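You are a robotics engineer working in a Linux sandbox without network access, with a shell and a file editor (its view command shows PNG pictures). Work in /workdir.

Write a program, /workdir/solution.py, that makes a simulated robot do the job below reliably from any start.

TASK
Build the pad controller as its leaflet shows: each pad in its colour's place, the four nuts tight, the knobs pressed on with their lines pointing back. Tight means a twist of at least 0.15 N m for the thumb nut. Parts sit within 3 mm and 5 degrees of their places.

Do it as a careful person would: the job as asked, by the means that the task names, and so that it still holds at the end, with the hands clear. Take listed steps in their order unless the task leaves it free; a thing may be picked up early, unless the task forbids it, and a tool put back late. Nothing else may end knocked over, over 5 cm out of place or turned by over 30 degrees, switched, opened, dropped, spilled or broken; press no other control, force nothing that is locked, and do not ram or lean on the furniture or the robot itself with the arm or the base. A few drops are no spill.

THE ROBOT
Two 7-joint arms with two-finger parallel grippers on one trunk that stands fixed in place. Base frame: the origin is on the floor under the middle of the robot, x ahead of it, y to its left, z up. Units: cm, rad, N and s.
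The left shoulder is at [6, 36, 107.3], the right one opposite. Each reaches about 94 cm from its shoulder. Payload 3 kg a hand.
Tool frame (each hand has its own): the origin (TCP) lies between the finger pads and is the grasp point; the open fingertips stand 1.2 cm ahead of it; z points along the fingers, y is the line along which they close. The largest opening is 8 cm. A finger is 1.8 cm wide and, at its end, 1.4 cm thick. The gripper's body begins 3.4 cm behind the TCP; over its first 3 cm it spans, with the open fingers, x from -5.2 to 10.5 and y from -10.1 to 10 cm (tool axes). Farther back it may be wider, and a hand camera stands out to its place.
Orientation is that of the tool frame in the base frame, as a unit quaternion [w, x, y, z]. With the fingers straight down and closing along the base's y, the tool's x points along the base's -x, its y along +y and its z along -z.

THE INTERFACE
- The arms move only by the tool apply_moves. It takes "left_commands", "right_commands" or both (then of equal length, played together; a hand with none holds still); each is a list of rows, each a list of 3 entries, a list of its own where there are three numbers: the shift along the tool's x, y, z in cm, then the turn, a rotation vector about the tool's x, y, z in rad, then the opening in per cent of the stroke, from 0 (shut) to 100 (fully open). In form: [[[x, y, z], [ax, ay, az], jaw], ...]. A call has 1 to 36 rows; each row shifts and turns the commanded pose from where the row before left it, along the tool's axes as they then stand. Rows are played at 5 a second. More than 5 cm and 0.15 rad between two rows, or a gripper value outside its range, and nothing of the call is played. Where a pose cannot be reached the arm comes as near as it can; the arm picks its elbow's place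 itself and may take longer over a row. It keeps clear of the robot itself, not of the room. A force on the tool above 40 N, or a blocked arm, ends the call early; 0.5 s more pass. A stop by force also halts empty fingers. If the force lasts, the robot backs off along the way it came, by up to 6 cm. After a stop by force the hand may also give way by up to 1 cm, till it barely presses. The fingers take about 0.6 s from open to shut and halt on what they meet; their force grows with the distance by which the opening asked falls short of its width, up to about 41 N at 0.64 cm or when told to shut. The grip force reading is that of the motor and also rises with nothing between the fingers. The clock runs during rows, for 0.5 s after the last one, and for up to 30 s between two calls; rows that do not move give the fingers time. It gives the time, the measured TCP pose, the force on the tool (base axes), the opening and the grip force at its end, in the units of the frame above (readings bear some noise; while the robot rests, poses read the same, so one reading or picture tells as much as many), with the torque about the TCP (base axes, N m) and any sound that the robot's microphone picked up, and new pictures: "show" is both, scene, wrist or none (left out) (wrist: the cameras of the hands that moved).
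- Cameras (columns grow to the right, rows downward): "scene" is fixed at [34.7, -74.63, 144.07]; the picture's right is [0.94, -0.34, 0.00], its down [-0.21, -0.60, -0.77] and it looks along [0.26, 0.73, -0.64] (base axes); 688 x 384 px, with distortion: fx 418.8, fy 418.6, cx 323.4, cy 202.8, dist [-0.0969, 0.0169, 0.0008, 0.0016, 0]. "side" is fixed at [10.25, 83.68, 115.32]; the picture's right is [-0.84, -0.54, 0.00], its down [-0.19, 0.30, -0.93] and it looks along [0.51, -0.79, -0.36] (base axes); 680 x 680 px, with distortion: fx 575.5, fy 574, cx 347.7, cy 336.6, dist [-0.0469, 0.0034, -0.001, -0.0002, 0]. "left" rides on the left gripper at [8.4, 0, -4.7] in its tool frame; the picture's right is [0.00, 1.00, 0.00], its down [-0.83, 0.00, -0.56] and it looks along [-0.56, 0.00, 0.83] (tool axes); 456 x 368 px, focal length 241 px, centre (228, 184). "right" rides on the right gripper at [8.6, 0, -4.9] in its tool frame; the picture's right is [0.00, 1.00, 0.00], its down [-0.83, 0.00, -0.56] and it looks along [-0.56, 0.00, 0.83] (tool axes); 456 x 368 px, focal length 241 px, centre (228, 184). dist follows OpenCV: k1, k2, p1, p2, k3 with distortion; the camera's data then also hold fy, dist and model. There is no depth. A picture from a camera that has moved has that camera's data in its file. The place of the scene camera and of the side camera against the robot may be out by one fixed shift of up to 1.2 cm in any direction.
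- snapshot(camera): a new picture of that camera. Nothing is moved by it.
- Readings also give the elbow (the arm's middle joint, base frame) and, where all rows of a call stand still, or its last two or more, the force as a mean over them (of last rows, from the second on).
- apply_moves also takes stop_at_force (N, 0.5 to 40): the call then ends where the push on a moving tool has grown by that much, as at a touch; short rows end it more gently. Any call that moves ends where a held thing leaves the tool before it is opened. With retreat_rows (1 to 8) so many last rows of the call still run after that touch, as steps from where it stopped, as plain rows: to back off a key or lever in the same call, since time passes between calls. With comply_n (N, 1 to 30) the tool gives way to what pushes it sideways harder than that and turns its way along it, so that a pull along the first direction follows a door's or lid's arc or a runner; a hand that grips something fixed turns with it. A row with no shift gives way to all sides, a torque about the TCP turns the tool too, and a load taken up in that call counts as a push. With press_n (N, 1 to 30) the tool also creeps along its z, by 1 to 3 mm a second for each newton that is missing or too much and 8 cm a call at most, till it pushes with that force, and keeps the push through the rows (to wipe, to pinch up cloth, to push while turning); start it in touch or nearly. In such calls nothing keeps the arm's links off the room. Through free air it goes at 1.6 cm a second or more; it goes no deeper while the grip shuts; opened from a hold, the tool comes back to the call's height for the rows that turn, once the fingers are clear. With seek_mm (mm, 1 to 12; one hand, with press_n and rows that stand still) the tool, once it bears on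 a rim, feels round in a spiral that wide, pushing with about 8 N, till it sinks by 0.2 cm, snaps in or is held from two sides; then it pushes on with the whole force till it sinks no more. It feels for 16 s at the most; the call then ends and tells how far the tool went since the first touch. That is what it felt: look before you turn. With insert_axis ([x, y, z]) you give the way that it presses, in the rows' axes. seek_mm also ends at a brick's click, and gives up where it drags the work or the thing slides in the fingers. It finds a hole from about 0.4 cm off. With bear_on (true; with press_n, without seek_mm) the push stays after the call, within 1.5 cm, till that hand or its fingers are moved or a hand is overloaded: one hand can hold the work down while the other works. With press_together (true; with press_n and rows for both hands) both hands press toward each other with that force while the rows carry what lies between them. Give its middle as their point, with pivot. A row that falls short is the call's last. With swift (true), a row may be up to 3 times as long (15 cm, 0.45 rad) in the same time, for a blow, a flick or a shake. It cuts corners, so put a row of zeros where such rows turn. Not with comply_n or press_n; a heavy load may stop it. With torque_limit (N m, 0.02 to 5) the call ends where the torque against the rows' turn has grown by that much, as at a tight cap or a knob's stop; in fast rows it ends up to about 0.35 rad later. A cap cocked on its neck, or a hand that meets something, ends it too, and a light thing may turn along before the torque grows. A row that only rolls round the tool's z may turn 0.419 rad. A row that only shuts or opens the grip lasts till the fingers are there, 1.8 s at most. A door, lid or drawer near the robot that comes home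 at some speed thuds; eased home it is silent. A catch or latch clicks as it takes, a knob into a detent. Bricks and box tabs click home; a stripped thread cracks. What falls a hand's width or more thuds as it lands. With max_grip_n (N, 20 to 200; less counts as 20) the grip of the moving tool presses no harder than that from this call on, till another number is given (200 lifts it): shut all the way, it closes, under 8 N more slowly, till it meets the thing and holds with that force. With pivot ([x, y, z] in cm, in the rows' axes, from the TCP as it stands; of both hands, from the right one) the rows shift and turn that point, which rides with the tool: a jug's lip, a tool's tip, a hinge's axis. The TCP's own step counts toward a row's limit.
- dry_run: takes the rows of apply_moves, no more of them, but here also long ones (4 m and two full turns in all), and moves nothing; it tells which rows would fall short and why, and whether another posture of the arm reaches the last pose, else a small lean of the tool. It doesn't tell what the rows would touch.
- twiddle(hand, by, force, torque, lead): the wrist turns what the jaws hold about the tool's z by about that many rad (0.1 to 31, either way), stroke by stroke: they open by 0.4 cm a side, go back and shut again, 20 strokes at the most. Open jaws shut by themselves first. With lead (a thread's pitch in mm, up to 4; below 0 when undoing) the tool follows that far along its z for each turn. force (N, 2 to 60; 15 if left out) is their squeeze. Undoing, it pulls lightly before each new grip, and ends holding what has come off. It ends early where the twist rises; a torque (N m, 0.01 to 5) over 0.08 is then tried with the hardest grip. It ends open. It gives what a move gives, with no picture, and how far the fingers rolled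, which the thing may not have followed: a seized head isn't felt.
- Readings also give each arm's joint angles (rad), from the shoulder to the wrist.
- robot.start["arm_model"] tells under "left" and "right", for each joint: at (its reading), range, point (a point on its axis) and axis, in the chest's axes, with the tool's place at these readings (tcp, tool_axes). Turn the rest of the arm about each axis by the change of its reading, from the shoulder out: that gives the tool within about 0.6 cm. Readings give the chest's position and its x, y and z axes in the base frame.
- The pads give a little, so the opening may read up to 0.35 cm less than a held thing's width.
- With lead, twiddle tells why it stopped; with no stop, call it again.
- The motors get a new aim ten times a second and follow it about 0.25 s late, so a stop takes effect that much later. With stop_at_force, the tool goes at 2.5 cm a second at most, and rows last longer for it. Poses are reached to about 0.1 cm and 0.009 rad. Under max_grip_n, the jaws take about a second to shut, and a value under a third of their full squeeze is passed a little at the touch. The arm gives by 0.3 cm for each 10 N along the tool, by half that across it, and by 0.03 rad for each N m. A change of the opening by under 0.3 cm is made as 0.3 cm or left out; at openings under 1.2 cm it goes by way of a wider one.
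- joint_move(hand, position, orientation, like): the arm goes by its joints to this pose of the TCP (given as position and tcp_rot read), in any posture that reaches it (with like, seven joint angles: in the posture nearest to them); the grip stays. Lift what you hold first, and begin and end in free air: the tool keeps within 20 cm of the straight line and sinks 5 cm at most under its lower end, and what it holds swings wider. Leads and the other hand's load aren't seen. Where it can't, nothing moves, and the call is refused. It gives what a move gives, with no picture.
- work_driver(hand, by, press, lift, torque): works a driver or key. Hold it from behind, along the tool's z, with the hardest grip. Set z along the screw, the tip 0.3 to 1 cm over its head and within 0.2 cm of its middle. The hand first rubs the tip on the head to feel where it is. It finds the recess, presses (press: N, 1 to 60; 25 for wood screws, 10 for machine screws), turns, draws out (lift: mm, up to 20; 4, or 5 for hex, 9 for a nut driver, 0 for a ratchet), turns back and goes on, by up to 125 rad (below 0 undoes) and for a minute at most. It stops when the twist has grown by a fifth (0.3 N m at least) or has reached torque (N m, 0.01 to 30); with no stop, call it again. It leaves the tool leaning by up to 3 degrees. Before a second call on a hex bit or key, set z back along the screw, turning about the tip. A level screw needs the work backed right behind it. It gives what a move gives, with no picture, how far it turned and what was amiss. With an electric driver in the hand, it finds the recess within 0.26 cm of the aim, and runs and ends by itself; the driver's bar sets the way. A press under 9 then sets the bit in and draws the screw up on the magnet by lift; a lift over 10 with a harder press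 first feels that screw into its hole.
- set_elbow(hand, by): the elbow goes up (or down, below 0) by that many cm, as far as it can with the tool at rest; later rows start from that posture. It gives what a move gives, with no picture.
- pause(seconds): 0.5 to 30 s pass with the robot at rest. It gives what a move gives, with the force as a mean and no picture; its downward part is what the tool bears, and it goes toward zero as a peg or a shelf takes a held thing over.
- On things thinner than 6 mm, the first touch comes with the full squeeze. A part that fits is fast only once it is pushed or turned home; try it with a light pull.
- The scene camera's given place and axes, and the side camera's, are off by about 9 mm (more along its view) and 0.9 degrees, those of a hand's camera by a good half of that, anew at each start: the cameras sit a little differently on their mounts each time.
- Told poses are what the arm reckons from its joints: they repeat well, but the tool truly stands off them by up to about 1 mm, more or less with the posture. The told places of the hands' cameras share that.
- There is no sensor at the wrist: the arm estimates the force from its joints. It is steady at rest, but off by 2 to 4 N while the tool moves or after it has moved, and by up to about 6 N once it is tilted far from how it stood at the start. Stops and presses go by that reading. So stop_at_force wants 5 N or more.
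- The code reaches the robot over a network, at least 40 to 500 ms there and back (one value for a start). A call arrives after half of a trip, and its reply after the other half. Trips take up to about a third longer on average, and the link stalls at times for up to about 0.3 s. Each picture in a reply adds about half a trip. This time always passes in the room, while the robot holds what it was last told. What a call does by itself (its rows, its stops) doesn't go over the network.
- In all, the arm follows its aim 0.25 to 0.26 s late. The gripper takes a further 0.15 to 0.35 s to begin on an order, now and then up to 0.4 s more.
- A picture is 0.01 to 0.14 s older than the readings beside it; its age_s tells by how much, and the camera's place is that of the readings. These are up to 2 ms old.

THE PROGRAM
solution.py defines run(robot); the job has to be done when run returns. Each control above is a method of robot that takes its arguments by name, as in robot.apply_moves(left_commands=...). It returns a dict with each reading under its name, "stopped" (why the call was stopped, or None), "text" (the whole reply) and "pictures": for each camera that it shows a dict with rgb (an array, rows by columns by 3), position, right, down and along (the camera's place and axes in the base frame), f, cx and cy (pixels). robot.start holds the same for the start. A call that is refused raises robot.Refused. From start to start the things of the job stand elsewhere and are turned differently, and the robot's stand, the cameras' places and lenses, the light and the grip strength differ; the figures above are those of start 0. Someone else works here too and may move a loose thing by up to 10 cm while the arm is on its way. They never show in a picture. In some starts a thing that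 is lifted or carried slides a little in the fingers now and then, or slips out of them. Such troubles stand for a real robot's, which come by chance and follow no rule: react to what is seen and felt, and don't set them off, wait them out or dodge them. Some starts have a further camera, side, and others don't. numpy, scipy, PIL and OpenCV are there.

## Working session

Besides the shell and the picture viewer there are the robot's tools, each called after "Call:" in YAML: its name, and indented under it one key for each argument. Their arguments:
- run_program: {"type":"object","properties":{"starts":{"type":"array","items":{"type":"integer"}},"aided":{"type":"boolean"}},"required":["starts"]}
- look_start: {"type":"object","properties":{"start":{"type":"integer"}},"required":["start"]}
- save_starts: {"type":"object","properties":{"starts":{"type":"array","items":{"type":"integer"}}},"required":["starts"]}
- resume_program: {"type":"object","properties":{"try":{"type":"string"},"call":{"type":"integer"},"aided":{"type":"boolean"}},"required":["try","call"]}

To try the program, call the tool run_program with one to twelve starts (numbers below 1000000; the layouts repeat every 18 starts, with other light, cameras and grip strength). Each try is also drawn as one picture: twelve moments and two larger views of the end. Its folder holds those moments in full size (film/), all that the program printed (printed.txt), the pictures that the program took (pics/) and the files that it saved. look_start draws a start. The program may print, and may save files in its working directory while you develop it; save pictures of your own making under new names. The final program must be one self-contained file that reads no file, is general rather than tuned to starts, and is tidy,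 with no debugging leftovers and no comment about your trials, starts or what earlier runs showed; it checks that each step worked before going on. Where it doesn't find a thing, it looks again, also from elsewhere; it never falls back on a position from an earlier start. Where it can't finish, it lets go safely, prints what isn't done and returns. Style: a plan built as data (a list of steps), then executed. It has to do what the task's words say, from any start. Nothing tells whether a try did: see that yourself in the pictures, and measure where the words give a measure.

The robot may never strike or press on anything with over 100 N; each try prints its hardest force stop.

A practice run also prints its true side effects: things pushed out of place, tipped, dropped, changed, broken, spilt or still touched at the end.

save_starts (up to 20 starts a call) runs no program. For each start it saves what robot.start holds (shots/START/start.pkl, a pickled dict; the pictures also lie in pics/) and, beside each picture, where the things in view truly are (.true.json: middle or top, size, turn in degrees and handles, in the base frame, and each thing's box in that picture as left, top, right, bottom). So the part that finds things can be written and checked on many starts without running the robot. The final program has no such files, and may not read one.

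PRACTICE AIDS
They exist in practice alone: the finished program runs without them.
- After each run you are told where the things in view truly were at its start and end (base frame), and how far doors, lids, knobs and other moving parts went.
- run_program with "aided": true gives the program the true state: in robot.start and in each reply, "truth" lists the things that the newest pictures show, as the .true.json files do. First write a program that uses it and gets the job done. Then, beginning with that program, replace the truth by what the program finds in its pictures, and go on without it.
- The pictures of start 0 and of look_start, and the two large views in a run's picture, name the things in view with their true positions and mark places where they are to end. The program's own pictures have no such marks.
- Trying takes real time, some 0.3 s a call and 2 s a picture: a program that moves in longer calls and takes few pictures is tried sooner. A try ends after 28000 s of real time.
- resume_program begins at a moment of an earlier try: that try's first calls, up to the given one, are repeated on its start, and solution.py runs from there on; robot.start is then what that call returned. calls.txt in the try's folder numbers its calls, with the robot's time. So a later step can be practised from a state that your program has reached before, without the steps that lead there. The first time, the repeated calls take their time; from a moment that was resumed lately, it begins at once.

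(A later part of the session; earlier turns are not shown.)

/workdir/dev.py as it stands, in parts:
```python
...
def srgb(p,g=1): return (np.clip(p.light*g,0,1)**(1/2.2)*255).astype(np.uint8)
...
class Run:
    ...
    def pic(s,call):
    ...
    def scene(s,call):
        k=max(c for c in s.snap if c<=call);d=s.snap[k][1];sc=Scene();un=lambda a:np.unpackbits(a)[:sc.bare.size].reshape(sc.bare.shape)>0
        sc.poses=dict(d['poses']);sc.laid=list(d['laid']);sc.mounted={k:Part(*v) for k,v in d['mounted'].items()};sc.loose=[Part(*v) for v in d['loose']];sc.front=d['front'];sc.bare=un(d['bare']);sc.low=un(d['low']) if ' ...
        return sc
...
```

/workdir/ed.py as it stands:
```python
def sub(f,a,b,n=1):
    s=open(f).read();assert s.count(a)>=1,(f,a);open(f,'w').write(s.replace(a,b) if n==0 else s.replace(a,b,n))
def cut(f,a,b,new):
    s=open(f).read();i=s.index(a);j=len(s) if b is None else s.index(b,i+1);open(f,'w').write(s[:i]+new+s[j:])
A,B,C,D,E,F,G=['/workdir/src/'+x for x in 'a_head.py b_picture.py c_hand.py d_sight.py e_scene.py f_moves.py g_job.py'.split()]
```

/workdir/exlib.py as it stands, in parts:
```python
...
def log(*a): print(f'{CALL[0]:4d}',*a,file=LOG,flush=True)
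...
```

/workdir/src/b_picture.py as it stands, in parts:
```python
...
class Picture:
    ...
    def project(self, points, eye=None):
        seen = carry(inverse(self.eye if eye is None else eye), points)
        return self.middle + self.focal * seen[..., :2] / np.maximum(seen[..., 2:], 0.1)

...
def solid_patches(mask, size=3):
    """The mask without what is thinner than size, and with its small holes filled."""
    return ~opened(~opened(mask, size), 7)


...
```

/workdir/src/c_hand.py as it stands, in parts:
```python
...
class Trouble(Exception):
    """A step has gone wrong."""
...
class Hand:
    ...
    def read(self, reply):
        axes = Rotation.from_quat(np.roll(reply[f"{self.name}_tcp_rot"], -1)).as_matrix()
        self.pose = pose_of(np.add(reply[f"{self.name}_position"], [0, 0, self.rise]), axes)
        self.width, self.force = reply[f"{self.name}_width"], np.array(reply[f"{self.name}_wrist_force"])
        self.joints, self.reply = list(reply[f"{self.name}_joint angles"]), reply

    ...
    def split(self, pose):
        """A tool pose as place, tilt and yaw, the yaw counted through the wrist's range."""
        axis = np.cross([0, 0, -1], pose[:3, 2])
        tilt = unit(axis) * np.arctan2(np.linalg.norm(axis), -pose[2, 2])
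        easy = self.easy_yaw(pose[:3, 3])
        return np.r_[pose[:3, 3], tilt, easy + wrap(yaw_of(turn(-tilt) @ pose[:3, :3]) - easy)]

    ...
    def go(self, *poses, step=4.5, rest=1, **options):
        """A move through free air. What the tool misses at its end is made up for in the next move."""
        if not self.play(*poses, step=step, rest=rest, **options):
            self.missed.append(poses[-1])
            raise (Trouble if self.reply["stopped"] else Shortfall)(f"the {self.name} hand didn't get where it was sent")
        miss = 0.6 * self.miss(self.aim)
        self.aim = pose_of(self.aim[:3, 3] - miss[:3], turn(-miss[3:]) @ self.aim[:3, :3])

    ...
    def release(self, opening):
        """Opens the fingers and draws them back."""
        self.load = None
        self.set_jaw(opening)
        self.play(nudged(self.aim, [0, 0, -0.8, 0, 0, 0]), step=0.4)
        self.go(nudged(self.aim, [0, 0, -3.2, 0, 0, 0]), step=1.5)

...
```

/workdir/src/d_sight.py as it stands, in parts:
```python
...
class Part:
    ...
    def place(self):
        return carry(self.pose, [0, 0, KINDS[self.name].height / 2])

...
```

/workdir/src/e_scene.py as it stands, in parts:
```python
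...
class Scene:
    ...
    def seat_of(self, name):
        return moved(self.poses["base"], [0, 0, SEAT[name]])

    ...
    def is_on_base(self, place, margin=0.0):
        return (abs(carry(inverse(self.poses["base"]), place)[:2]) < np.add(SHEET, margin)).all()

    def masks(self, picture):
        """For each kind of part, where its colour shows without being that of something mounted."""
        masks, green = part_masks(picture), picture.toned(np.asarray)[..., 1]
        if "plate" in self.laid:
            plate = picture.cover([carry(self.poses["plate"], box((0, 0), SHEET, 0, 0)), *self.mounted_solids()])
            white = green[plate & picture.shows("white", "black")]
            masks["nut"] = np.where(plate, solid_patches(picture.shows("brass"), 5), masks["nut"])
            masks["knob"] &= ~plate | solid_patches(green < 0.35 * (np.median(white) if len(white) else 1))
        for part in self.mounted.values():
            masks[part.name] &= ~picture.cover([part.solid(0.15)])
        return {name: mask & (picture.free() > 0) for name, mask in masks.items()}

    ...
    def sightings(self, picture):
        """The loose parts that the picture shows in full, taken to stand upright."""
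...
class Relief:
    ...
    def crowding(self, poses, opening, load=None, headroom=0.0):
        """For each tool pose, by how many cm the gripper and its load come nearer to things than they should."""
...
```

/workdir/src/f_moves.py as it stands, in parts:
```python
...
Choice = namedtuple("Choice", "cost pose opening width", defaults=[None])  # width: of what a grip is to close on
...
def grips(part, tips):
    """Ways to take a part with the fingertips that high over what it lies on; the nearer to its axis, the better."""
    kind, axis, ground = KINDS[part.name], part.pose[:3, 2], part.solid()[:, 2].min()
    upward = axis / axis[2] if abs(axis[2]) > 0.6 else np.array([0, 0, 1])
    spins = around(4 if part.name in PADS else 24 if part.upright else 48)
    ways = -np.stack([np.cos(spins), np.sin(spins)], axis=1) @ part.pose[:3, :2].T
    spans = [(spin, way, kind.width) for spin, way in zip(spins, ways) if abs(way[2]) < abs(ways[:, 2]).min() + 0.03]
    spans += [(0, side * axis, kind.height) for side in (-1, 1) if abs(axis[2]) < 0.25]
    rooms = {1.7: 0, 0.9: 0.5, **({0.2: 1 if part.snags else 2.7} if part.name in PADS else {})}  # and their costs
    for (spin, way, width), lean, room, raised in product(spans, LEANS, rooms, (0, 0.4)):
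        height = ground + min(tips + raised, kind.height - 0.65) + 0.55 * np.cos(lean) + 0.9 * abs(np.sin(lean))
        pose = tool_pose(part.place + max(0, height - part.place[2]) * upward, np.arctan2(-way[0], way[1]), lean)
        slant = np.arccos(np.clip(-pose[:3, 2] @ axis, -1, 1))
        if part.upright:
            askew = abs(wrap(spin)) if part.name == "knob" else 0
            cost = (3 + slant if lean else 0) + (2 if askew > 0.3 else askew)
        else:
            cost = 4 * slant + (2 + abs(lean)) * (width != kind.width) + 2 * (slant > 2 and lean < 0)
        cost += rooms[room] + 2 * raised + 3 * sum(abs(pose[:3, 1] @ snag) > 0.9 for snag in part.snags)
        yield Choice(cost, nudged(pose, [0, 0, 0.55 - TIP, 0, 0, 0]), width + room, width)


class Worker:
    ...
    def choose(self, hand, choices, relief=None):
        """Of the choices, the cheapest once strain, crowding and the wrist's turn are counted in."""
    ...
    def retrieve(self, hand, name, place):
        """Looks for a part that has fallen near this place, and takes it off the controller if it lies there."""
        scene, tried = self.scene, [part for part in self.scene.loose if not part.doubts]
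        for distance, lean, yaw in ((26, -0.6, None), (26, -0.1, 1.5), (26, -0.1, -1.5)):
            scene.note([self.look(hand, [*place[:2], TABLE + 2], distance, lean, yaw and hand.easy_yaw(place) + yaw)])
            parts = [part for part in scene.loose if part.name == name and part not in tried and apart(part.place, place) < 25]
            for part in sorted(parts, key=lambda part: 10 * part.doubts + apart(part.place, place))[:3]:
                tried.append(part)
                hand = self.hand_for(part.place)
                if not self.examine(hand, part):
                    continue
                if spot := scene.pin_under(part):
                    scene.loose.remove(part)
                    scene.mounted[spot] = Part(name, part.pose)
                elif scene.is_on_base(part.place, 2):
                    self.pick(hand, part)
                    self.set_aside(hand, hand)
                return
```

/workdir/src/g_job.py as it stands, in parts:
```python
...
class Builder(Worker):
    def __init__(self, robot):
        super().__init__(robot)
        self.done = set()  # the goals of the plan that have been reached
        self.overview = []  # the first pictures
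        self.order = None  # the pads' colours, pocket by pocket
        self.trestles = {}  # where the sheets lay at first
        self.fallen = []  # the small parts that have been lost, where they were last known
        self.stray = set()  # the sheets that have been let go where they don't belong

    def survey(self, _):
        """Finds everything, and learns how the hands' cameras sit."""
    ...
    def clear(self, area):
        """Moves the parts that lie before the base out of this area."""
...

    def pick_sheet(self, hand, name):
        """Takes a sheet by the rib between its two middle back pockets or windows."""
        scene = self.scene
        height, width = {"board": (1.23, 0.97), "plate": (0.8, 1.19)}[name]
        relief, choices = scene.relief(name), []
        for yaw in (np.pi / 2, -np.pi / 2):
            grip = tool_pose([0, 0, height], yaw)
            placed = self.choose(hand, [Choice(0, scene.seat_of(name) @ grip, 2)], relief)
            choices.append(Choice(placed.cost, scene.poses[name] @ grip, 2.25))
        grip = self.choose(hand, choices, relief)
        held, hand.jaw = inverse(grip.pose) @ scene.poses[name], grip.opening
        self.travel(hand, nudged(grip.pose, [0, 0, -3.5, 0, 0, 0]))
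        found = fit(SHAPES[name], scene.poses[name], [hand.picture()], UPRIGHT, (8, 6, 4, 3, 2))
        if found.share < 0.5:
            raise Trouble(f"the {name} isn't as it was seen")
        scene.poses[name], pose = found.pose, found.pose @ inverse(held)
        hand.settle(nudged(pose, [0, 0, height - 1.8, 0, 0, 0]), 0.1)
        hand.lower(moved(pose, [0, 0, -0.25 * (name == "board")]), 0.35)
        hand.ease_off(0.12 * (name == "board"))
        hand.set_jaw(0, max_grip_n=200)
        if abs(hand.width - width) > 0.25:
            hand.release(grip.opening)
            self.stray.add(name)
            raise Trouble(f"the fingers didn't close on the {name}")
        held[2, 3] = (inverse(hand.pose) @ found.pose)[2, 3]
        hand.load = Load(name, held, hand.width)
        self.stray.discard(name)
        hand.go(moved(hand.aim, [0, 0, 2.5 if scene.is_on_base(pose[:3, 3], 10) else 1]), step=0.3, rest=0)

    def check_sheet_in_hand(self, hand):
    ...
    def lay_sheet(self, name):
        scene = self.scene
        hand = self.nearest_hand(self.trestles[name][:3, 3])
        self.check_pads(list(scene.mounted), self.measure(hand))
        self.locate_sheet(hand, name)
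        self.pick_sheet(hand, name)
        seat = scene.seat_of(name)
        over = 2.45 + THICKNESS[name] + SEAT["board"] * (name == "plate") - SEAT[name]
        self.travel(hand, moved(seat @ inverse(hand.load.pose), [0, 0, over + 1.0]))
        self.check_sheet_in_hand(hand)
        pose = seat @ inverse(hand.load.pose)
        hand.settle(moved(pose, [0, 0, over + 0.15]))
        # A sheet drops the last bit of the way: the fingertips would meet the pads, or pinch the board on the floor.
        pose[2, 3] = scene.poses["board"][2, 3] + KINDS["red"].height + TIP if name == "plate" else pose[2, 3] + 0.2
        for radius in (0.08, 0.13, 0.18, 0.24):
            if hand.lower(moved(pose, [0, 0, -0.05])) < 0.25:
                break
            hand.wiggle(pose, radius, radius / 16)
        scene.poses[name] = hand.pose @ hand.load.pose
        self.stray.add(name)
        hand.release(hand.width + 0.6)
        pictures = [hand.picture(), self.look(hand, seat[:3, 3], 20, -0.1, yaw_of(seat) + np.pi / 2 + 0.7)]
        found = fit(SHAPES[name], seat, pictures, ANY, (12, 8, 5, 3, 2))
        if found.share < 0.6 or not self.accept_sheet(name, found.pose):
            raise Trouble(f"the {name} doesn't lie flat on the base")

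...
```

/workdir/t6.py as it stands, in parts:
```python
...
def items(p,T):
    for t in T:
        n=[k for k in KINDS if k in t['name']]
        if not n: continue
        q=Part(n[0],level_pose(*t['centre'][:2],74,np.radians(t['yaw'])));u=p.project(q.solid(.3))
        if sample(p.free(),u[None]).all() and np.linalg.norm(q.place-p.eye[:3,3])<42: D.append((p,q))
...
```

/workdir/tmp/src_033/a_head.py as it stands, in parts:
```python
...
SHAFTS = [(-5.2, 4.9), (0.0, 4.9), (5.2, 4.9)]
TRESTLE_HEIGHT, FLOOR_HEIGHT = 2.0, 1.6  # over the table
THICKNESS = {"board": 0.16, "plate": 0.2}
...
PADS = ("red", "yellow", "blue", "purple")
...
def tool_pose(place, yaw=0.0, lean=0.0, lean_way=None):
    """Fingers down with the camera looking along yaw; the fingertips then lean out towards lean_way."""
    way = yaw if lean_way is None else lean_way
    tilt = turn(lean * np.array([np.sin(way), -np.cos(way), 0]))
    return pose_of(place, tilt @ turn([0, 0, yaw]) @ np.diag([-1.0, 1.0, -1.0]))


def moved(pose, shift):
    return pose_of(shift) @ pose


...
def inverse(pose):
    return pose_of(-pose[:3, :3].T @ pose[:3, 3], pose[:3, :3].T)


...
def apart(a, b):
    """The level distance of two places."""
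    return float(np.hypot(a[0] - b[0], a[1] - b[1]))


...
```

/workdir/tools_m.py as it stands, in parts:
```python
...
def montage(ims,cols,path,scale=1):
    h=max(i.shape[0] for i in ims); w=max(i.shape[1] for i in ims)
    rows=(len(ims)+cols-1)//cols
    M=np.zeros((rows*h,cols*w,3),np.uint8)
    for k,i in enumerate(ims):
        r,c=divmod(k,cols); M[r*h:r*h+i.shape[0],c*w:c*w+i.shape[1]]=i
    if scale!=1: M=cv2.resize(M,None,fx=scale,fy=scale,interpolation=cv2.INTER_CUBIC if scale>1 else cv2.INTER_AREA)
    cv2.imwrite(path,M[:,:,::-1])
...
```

View /workdir/tmp/m1.png

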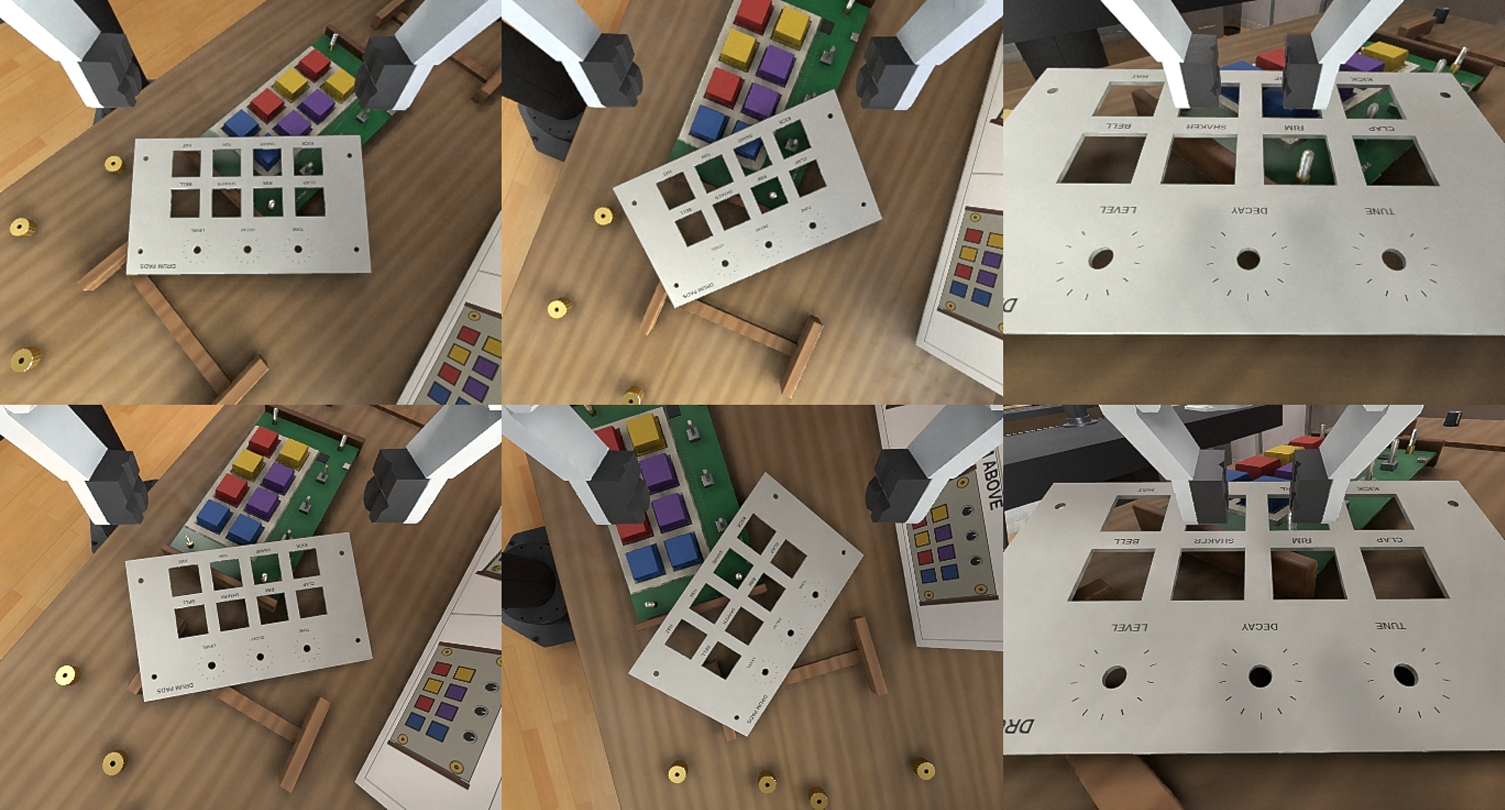

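```bash
cd /workdir; awk '/DROP red/{f=1} f' runs/035_start62/log.txt | grep -vE "pic |mv " | cut -c1-170 | head -14; echo; awk '/DROP knob/{f=1} f' runs/035_start66/log.txt | grep -vE "pic |mv " | cut -c1-170 | head -22; echo;  awk '/== seat pad 8/{f=1} f' runs/035_start67/log.txt | grep -vE "pic |mv . (trav|rel|unl)" | cut -c1-150 | sed -n '9,50p'
python - <<'EOF'
from dev import *
ims=[]
for s in (62,66,67):
    R=Run(f'035_start{s}');cs=[c for c,m in R.pics.items() if 'retrieve' in m['tag']];cs=cs[:3] if s==62 else cs[-3:]
    if s==67: cs=[c for c,m in R.pics.items() if 'examine' in m['tag']][-4:-2]+[c for c,m in R.pics.items() if 'pick' in m['tag']][-1:]
    cs=(cs*3)[:3];print(s,cs)
    ims+=[srgb(R.pic(c),1.3)[::-1,::-1] for c in cs]
montage(ims,3,'tmp/m1.png',1.1)
EOF
```

```text
  62 DROP red 6 9
  64 !! the red has slipped out of the fingers
  64 == recover
  65 > retrieve left red [53.578  4.114 79.36 ]
  68 > examine left red[54.254 1.533 74.000 y1.357 t0.000 0.000]?1
  76   anyway red [54.353 1.815 75.512 y2.942 t0.010 0.010] tilt 0.01 share 0.92 244 true [54.4  1.8 76.2] 78.0 tilt 0 [75.5, 77.0]
  76 == bring the base within reach 174.7
  76 > examine right blue[61.284 -0.355 74.000 y0.386 t0.000 0.000]?0
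  79   part examine blue [61.252 -0.352 74.000 y0.397 t0.000 0.000] d [-0.  0.  0.] -0.000 share 1.00 59 true [61.3 -0.3 74.7] -68.0 tilt 0 [74.0, 75.5]
  79 > pick right blue[61.253 -0.353 74.000 y0.398 t0.000 0.000]?0
  81   part pick blue [61.277 -0.318 74.000 y0.359 t0.000 0.000] d [0.024 0.035 0.   ] -0.039 share 0.72 50 true [61.3 -0.3 74.7] -68.0 tilt 0 [74.0, 75.5]
  85 > set_aside right right
  96 > measure left
 103   fit measure 112 [73.126 -7.005 75.600 y-1.569 t0.000 0.000] d [-0.176  0.039  0.   ] 0.003 share 0.64 108

1160 DROP knob 15 18
1162 !! the knob has slipped out of the fingers
1162 == recover
1162 > retrieve left knob [72.483  5.32  80.45 ]
1168 > measure left
1174   fit measure 404 [68.473 2.918 76.700 y-1.564 t0.000 0.000] d [0.    0.003 0.   ] -0.001 share 1.00 521
1174 == press on knob 2 2461.3
1174 > examine left knob[77.674 43.514 74.000 y-1.128 t0.000 0.000]?0
1176   part examine knob [77.675 43.462 74.000 y-1.166 t0.000 0.000] d [-0.     0.014  0.   ] -0.037 share 0.81 34 true [73.3  8.2 77.7] -91.0 tilt 0 [76.8, 78.6]
1176 > pick left knob[77.675 43.448 74.000 y-1.129 t0.000 0.000]?0 0.58
1178   part pick knob [77.653 43.500 74.000 y-1.137 t0.000 0.000] d [-0.022  0.052  0.   ] -0.007 share 0.95 54 true [73.3  8.2 77.7] -91.0 tilt 0 [76.8, 78.6]
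1182 > bring_over left (0.0, 4.9) 2.8 [0]
1184   inhand knob  [0.004 0.    1.775] d [-0.     0.    -0.018] [-0.     0.    -0.035]
1184   fit bring_over 404 [68.460 2.933 76.714 y-1.564 t0.000 0.000] d [-0.013  0.015  0.014] 0.000 share 1.00 83
1184 > fit_on left [73.360 2.966 76.844 y-1.564 t0.000 0.000] 1.6 0.4
1194 > press 29
1203   TEXT heard: snap
1207 == press on knob 3 2513.8
1244 > examine right knob[89.873 -18.611 74.000 y0.533 t0.000 0.000]?3
1285 > examine right knob[89.425 -18.558 74.000 y-0.308 t0.000 0.000]?3
1326 !! no knob is to be found
1326 == recover

 390     mv l pick [43.97 10.97 76.99] e [-0.01  0.01 -0.01] [ 0.004 -0.002  0.001] F [ 0.9 -2.2 -0.6] w 2.83 g 16.3 q 0.1 0.4 0.3 2.5 -0.5 0.3 -0.8
 390 > bring_over left (6.6000000000000005, -4.4) 2.7 [0.    1.571 3.142 4.712]
 390 DROP blue 7 10
 392     mv l set_jaw [51.15 -2.77 80.39] e [ 0.03 -0.04 -0.04] [ 0.001 -0.004  0.003] F [ 2.  -1.4 -0.1] w 0.0 g 11.9 q 0.1 0.7 0.6 2.0 -0.6 0.6 -1.6
 392 !! the blue has slipped out of the fingers
 392 == recover
 393 > retrieve right blue [51.159 -2.767 79.17 ]
 396 > examine right blue[50.829 -2.164 74.000 y0.453 t0.000 0.000]?2
 404   anyway blue [51.072 -2.187 75.451 y-0.978 t-0.700 -0.028] tilt 0.78 share 0.81 223 true [50.6 -2.1 76.1] -147.0 tilt 45 [74.0, 78.2]
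 404 > pick right blue[51.072 -2.187 75.451 y-0.978 t-0.700 -0.028]?1
 406   part pick blue [50.982 -2.264 75.451 y-1.017 t-0.701 -0.001] d [-0.09  -0.076  0.   ] -0.039 share 0.66 47 true [50.6 -2.1 76.1] -147.0 tilt 45
 407     mv r pick [50.84 -2.08 78.8 ] e [-0.02  0.04 -0.  ] [-0.001  0.004  0.   ] F [ 1.5 -0.6  0.6] w 3.02 g 0.0 q -0.2 0.8 0.9 2.0 -0.8 0.9 -2.4
 408   STOP apply_moves stopped in row 4 (right hand): the force on the tool changed by as much as was asked; the commanded pose now lies on the row's
 408     mv r pick [50.84 -2.13 78.27] e [0.29 0.1  1.64] [0.002 0.001 0.   ] F [ 1.6 -1.6  3.1] w 3.02 g 0.2 q -0.2 0.9 0.9 2.0 -0.8 0.9 -2.3
 409     mv r set_jaw [50.83 -2.13 78.28] e [-0.01 -0.    0.01] [-0. -0. -0.] F [ 1.6 -1.5  3.2] w 3.02 g 0.3 q -0.2 0.9 0.9 2.0 -0.8 0.9 -2.3
 411 !! in recover the fingers didn't close on the blue
 411 == recover
 411 > retrieve right blue [51.159 -2.767 79.17 ]
 413 > examine right blue[50.651 -2.430 74.000 y0.333 t0.000 0.000]?1
 422   anyway blue [51.076 -2.259 75.484 y-0.986 t-0.699 -0.018] tilt 0.77 share 0.81 223 true [50.6 -2.2 76.1] -147.0 tilt 45 [74.0, 78.1]
 422 > pick right blue[51.076 -2.259 75.484 y-0.986 t-0.699 -0.018]?1
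 424   part pick blue [51.094 -2.258 75.484 y-0.987 t-0.699 -0.017] d [0.018 0.001 0.   ] -0.001 share 0.87 60 true [50.6 -2.2 76.1] -147.0 tilt 45 [7
 425     mv r pick [50.57 -2.3  78.94] e [ 0.   -0.03  0.07] [ 0.    -0.002 -0.004] F [ 2.  -1.   1.7] w 3.07 g 0.1 q -0.4 1.0 1.1 2.1 -1.2 0.9 -2.1
 426   STOP apply_moves stopped in row 4 (right hand): the force on the tool changed by as much as was asked; the commanded pose now lies on the row's
 426     mv r pick [50.56 -2.22 78.2 ] e [-0.01  0.05  1.53] [0.002 0.    0.004] F [ 2.  -1.   5.2] w 3.09 g 0.6 q -0.4 1.0 1.0 2.1 -1.2 0.9 -2.1
 427     mv r lower [50.59 -2.27 78.16] e [ 0.03 -0.03  0.21] [0.002 0.    0.002] F [ 0.1 -1.   9.5] w 3.09 g 0.1 q -0.4 1.0 1.0 2.1 -1.2 0.9 -2.1
 427 > wiggle [50.570 -2.271 76.671 y-2.806 t0.000 0.000] 0.15 0.02
 428     mv r wiggle [50.64 -2.31 78.12] e [ 0.07 -0.04  0.18] [ 0.003 -0.006  0.002] F [ 1.3 -0.4  5.2] w 3.09 g 0.2 q -0.4 1.0 1.0 2.1 -1.2 0.9 -2.1
 429     mv r lower [50.61 -2.25 78.08] e [0.07 0.01 0.39] [ 0.005 -0.005  0.004] F [-0.1 -1.4 10.3] w 3.07 g 0.0 q -0.4 1.0 1.0 2.1 -1.2 0.9 -2.1
 430     mv r lower [50.6  -2.24 78.04] e [0.07 0.02 0.6 ] [ 0.007 -0.007  0.004] F [-1.8 -3.3 16.9] w 3.07 g 0.0 q -0.4 1.0 1.0 2.1 -1.2 0.9 -2.1
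 430 > wiggle [50.570 -2.271 76.671 y-2.806 t0.000 0.000] 0.3 0.02
 431     mv r wiggle [50.61 -2.27 77.83] e [0.04 0.   0.01] [-0.004  0.001  0.   ] F [ 0.7 -0.7  0.4] w 2.94 g 4.4 q -0.4 1.0 1.0 2.1 -1.2 0.9 -2.1
 432     mv r lower [50.59 -2.25 77.6 ] e [0.04 0.02 0.03] [-0.004  0.001  0.002] F [ 0.2 -0.2  2.7] w 2.96 g 4.8 q -0.4 1.0 1.0 2.1 -1.2 0.9 -2.1
 433     mv r lower [50.52 -2.27 77.45] e [-0.03  0.01  0.13] [-0.004 -0.001  0.002] F [-1.1 -0.7  5.4] w 2.99 g 5.3 q -0.4 1.0 1.0 2.1 -1.2 0.9 -2.1
 434     mv r lower [50.59 -2.26 77.4 ] e [0.02 0.02 0.33] [-0.005 -0.005  0.   ] F [-2.  -1.9  9.8] w 3.04 g 6.7 q -0.4 1.0 1.0 2.1 -1.2 0.9 -2.1
 435     mv r set_jaw [50.61 -2.23 77.4 ] e [0.04 0.05 0.33] [-0.004 -0.003  0.002] F [-1.9 -1.2 10. ] w 3.02 g 6.1 q -0.4 1.0 1.0 2.1 -1.2 0.9 -2.1
 437 !! in recover the fingers didn't close on the blue
 437 == recover
 437 > retrieve right blue [51.159 -2.767 79.17 ]
 439 > examine right blue[49.680 -10.638 74.000 y-0.031 t0.000 0.000]?2
 448   anyway blue [49.516 -10.285 75.607 y-1.531 t0.051 -0.079] tilt 3.05 share 0.68 185 true [49.6 -2.6 79.4] -161.0 tilt 24 [78.0, 80.8]
 448 > pick right blue[49.516 -10.285 75.607 y-1.531 t0.051 -0.079]?1
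62 [68, 68, 68]
66 [1164, 1166, 1168]
67 [512, 514, 520]
```

View /workdir/tmp/m1.png

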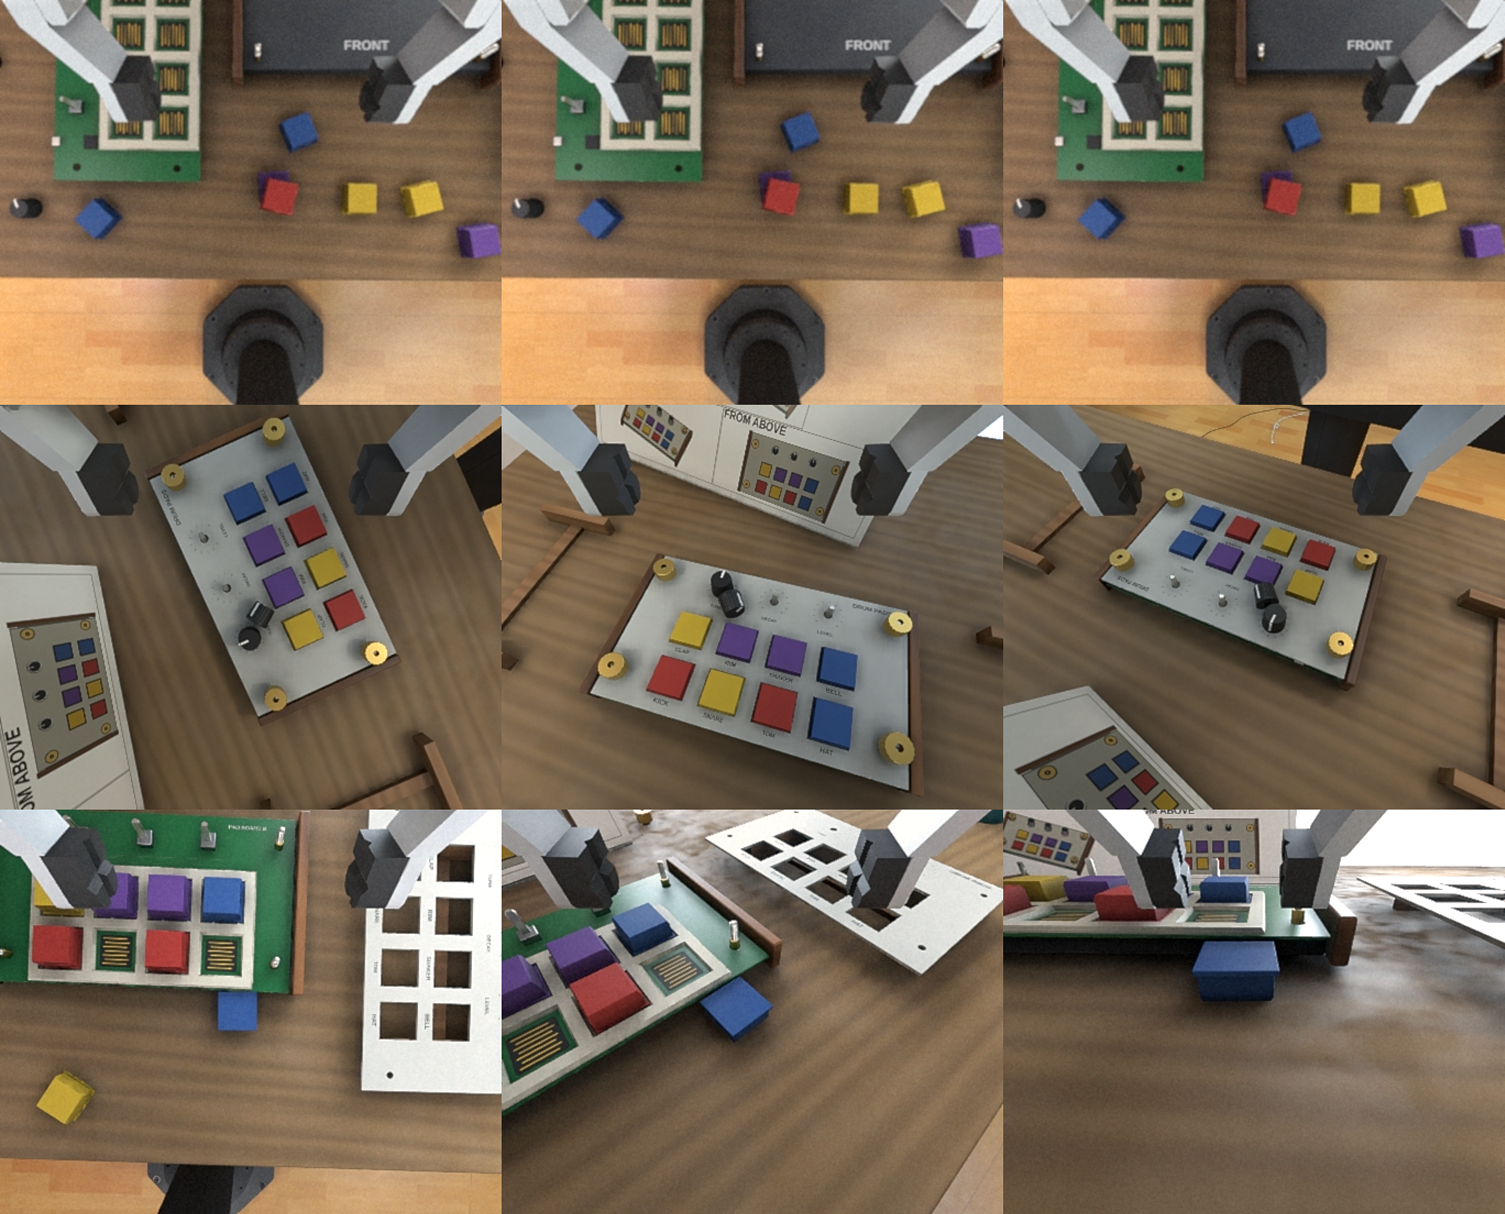

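```bash
cd /workdir; awk '$1>=448' runs/035_start67/log.txt | grep -E "anyway|part pick|mv . (pick|set_jaw)|STOP" | cut -c1-150 | head -24
python - <<'EOF'
from dev import *
R=Run('035_start66');sc=R.scene(1162);ims=[]
for c in (1164,1166,1168):
    p=R.pic(c);m=sc.masks(p)['knob'];I=srgb(p,1.3);J=I.copy();J[m]=(255,0,255);u=p.project(np.array([71.5,6.6,77.7])).astype(int)
    ims+=[cv2.resize(K[u[1]-35:u[1]+35,u[0]-35:u[0]+35],None,fx=4,fy=4,interpolation=cv2.INTER_NEAREST) for K in (I,J)]
    print(c,[(q.name,q.place.round(1),q.doubts) for q in sc.sightings(p)])
montage(ims,6,'tmp/m1.png',1)
EOF
```

```text
 448   anyway blue [49.516 -10.285 75.607 y-1.531 t0.051 -0.079] tilt 3.05 share 0.68 185 true [49.6 -2.6 79.4] -161.0 tilt 24 [78.0, 80.8]
 450   part pick blue [49.616 -10.361 75.607 y-1.540 t0.050 -0.079] d [ 0.1   -0.076  0.   ] -0.010 share 0.68 48 true [49.6 -2.6 79.4] -161.0 tilt 24
 451     mv r pick [ 49.7  -10.86  77.65] e [ 0.03 -0.01 -0.03] [ 0.    -0.    -0.001] F [0.2 0.3 1.9] w 3.07 g 0.0 q -0.8 1.1 1.1 2.3 -1.4 0.8 -0.3
 452   STOP apply_moves stopped in row 4 (right hand): the force on the tool changed by as much as was asked; the commanded pose now lies on the row's
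 452     mv r pick [ 49.78 -10.72  77.24] e [ 0.12 -0.2   1.74] [ 0.002 -0.002 -0.001] F [ 0.6 -0.5  2.4] w 3.07 g 0.6 q -0.7 1.1 1.1 2.3 -1.4 0.8 -0.
 453     mv r set_jaw [ 49.74 -10.77  77.23] e [-0.04 -0.05 -0.01] [-0.001 -0.002  0.003] F [0.4 0.  3.7] w 3.07 g 0.7 q -0.7 1.1 1.1 2.3 -1.4 0.8 -0.
 465   anyway blue [49.555 -10.354 75.576 y-3.101 t0.064 -0.003] tilt 3.08 share 0.59 160 true [49.6 -2.6 79.4] -161.0 tilt 24 [78.0, 80.8]
 467   part pick blue [49.567 -10.318 75.576 y-3.124 t0.064 -0.005] d [0.012 0.036 0.   ] -0.024 share 0.45 32 true [49.6 -2.6 79.4] -161.0 tilt 24 [7
 468     mv r pick [ 48.5  -10.3   77.68] e [-0.04  0.06 -0.04] [-0.003  0.006 -0.003] F [0.1 0.4 3.5] w 3.07 g 0.1 q -0.6 0.8 1.0 2.4 -1.8 0.7 1.8
 469   STOP apply_moves stopped in row 5 (right hand): the force on the tool changed by as much as was asked; the commanded pose now lies on the row's
 469     mv r pick [ 48.89 -10.35  76.81] e [-0.47 -0.02  1.13] [-0.003  0.006 -0.003] F [-0.7  0.3  6.3] w 3.07 g 0.0 q -0.6 0.8 1.0 2.3 -1.9 0.7 1.8
 470     mv r set_jaw [ 48.96 -10.41  76.83] e [ 0.07 -0.06  0.02] [ 0.008 -0.004 -0.   ] F [-0.2 -0.2  4.1] w 3.07 g 0.0 q -0.6 0.8 1.0 2.4 -1.9 0.7 
 482   anyway blue [49.616 -10.379 75.601 y0.041 t0.049 0.021] tilt 3.09 share 0.61 165 true [ 49.6 -10.2  74.7] 92.0 tilt 180 [74.0, 75.5]
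 484   part pick blue [49.541 -10.286 75.601 y0.043 t0.048 0.022] d [-0.075  0.093  0.   ] 0.002 share 0.77 55 true [ 49.6 -10.2  74.7] 92.0 tilt 180 
 485     mv r pick [ 48.52 -10.31  77.71] e [ 0.01  0.01 -0.03] [-0.002  0.004 -0.001] F [ 0.  -0.8  3.2] w 3.07 g 0.2 q -0.7 1.0 1.1 2.4 -1.9 0.9 1.8
 486   STOP apply_moves stopped in row 5 (right hand): the force on the tool changed by as much as was asked; the commanded pose now lies on the row's
 486     mv r pick [ 48.94 -10.34  76.82] e [-0.38 -0.06  1.12] [-0.001 -0.007 -0.003] F [0.7 0.4 4. ] w 3.07 g 0.1 q -0.7 1.0 1.1 2.4 -1.9 0.9 1.8
 487     mv r set_jaw [ 48.93 -10.34  76.82] e [-0.01 -0.   -0.  ] [-0. -0. -0.] F [0.9 0.3 4.3] w 3.07 g 0.2 q -0.7 1.0 1.1 2.4 -1.9 0.9 1.8
 500   anyway blue [49.612 -10.349 75.575 y-1.532 t0.045 0.000] tilt 3.10 share 0.64 172 true [ 49.6 -10.2  74.8] 92.0 tilt 180 [74.0, 75.5]
 502   part pick blue [49.533 -10.299 75.575 y-1.541 t0.045 0.000] d [-0.079  0.05   0.   ] -0.010 share 0.59 42 true [ 49.6 -10.2  74.8] 92.0 tilt 18
 503     mv r pick [ 48.44 -10.3   77.75] e [-0.06  0.04  0.  ] [0.002 0.002 0.002] F [-0.9  0.5  2.7] w 3.02 g 0.1 q -0.8 1.2 1.2 2.4 -2.0 1.0 1.7
 504   STOP apply_moves stopped in row 5 (right hand): the force on the tool changed by as much as was asked; the commanded pose now lies on the row's
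 504     mv r pick [ 48.88 -10.33  76.8 ] e [-0.43 -0.02  1.09] [0.002 0.002 0.002] F [ 0.4 -0.9  5.2] w 3.04 g 0.5 q -0.8 1.2 1.2 2.4 -2.0 1.0 1.7
 505     mv r set_jaw [ 48.88 -10.33  76.81] e [-0.   -0.    0.01] [-0. -0. -0.] F [ 0.2 -1.1  4.8] w 3.02 g 0.5 q -0.8 1.2 1.2 2.4 -2.0 1.0 1.7
1164 [('yellow', array([63.5, -8.4, 77.4]), 3), ('yellow', array([63.2, 14.2, 77.4]), 2)]
1166 [('yellow', array([73.6, 14.3, 77.4]), 3), ('yellow', array([63.5, 14.2, 77.4]), 3), ('yellow', array([63.6, -8.4, 77.4]), 3), ('knob', array([ 84.7, -17.2,  74.9]), 2)]
1168 [('yellow', array([ 61.7, -10.7,  74.8]), 2), ('yellow', array([ 72.9, -10.6,  74.8]), 2), ('yellow', array([63.2, 14.2, 77.4]), 2), ('yellow', array([73.4, 14.2, 77.4]), 3), ('nut', array([79. , 27. , 74.8]), 2)]
```

View /workdir/tmp/m1.png

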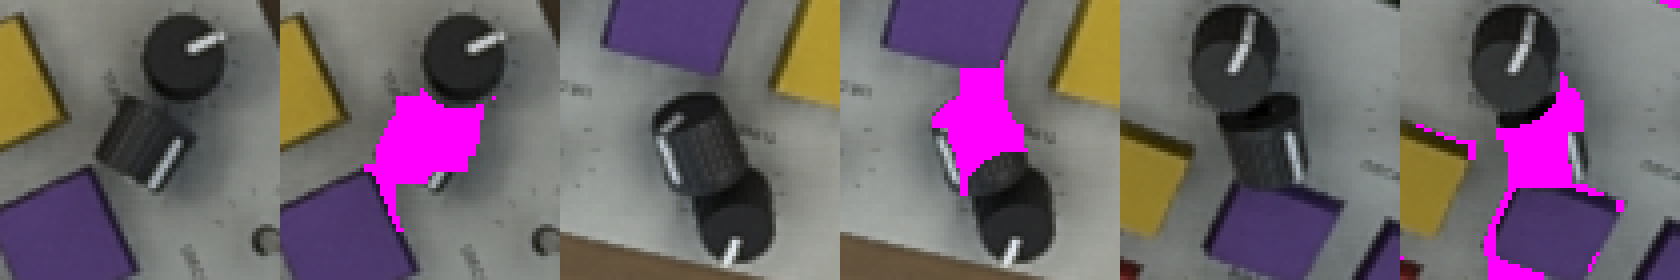

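```bash
cd /workdir; cat > p5.py <<'EOF'
from ed import *
sub(F,"""    rooms = {1.7: 0, 0.9: 0.5, **({0.2: 1 if part.snags else 2.7} if part.name in PADS else {})}  # and their costs
""","""    rooms = {1.7: 0, 0.9: 0.5}  # between the open fingers and the part, and their costs
    if part.name in PADS and part.upright:
        rooms[0.2] = 1 if part.snags else 2.7
""")
sub(F,"""            hand.release(grip.opening)
            part.doubts, part.snags""","""            hand.release(max(grip.opening, grip.width + 0.7))
            part.doubts, part.snags""")
sub(F,"elif scene.is_on_base(part.place, 2):","elif part.doubts or scene.is_on_base(part.place, 2):")
sub(F,'''"""Looks for a part that has fallen near this place, and takes it off the controller if it lies there."""''','''"""Looks for a part that has fallen near this place, and sets it aside unless it stands free on the table."""''')
sub(E,"solid_patches(green < 0.35 * (np.median(white) if len(white) else 1))","solid_patches(green < 0.35 * (np.median(white) if len(white) else 1), 7)")
sub(G,"""        self.stray = set()  # the sheets that have been let go where they don't belong
""","""        self.stray = set()  # the sheets that have been let go where they don't belong
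        self.snags = []  # the places on a stray sheet at which the fingers have failed to close
""")
cut(G,"    def pick_sheet(","        grip = self.choose(hand, choices, relief)",'''    def pick_sheet(self, hand, name, goal):
        """Takes a sheet by a rib between two of its pockets or windows, so that it can be brought to the goal."""
        scene = self.scene
        height, width = {"board": (1.23, 0.97), "plate": (0.8, 1.19)}[name]
        relief, choices = scene.relief(name), []
        for (rib, yaw), turned in product(RIBS if name in self.stray else RIBS[:1], (0, np.pi)):
            grip = tool_pose([*rib, height], yaw + turned)
            cost = self.choose(hand, [Choice(0, goal @ grip, 2)], relief).cost
            cost += 0.5 * np.hypot(*rib) + 6 * sum(apart(rib, snag) < 1 for snag in self.snags)
            choices.append(Choice(cost, scene.poses[name] @ grip, 2.25))
''')
sub(G,"""            self.stray.add(name)
            raise Trouble(f"the fingers didn't close on the {name}")""","""            self.stray.add(name)
            self.snags.append(inverse(held)[:2, 3])
            raise Trouble(f"the fingers didn't close on the {name}")""")
sub(G,"""        self.stray.discard(name)
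        hand.go(moved(hand.aim, [0, 0, 2.5""","""        self.stray.discard(name)
        self.snags.clear()
        hand.go(moved(hand.aim, [0, 0, 2.5""")
sub(G,"""        self.pick_sheet(hand, name)
        seat = scene.seat_of(name)
""","""        seat = scene.seat_of(name)
        self.pick_sheet(hand, name, seat)
""")
sub(G,"                self.pick_sheet(hand, name)\n","                self.pick_sheet(hand, name, self.trestles[name])\n")
sub(A,"TRESTLE_HEIGHT, FLOOR","""RIBS = [((0, 0), np.pi / 2), ((-2.2, -2.2), 0), ((2.2, -2.2), 0), ((0, -4.4), np.pi / 2), ((-4.4, 0), np.pi / 2),
        ((4.4, 0), np.pi / 2)]  # between the pockets or windows, each with the tool's yaw for a grip on it
TRESTLE_HEIGHT, FLOOR""")
EOF
python p5.py
python - <<'EOF'
from dev import *
import re
for d in sorted(glob.glob('runs/03[35]_start*')):
    L=open(d+'/log.txt').read().split('\n');R=None
    for l in L:
        m=re.match(r' *(\d+) > retrieve \w+ knob',l)
        if m:
            R=R or Run(d[5:]);c0=int(m[1]);sc=R.scene(c0)
            for c in [c for c,q in sorted(R.pics.items()) if c>c0 and c<c0+9 and 'retrieve' in q['tag']][:3]:
                p=R.pic(c);print(d[5:],c,[(q.place.round(1).tolist(),q.doubts) for q in sc.sightings(p) if q.name=='knob'])
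R=Run('035_start61')
for name,call in (('035_start61',510),('035_start69',493)):
    R=Run(name);sc=R.scene(call+21);rel=sc.relief('plate')
    print(name,[(rib,round(float(rel.crowding([sc.poses['plate']@tool_pose([*rib,0.8],yaw+t)],2.25)[0]),2)) for rib,yaw in RIBS for t in (0,np.pi)])
EOF
```

```text
033_start55 1006 [([69.2, -10.2, 77.6], 1)]
033_start57 1105 [([46.3, 28.5, 74.9], 1)]
033_start59 2062 [([74.3, 41.5, 74.9], 0), ([89.9, 35.5, 74.9], 0)]
033_start59 2154 [([78.8, 37.1, 74.9], 1)]
033_start70 1025 [([71.3, 30.4, 74.9], 0)]
035_start66 1164 []
035_start66 1166 [([84.7, -17.2, 74.9], 2)]
035_start66 1168 []
035_start72 1229 [([64.7, 38.7, 74.9], 1)]
035_start75 1272 [([65.0, 0.8, 77.6], 1)]
035_start77 1208 [([89.9, 35.3, 74.9], 0), ([74.2, 38.9, 74.9], 1), ([57.9, 46.3, 74.9], 0)]
035_start77 1265 [([69.1, 43.6, 74.9], 0), ([74.4, 38.7, 74.9], 1)]
035_start77 1332 [([68.3, 38.6, 74.9], 0)]
035_start61 [((0, 0), 1.23), ((0, 0), 1.23), ((-2.2, -2.2), 0.97), ((-2.2, -2.2), 0.97), ((2.2, -2.2), 0.0), ((2.2, -2.2), 0.0), ((0, -4.4), 0.0), ((0, -4.4), 0.0), ((-4.4, 0), 0.47), ((-4.4, 0), 0.47), ((4.4, 0), 0.0), ((4.4, 0), 0.0)]
035_start69 [((0, 0), 0.97), ((0, 0), 0.97), ((-2.2, -2.2), 1.23), ((-2.2, -2.2), 1.23), ((2.2, -2.2), 0.0), ((2.2, -2.2), 0.0), ((0, -4.4), 0.97), ((0, -4.4), 0.97), ((-4.4, 0), 2.42), ((-4.4, 0), 1.48), ((4.4, 0), 0.0), ((4.4, 0), 0.0)]
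```

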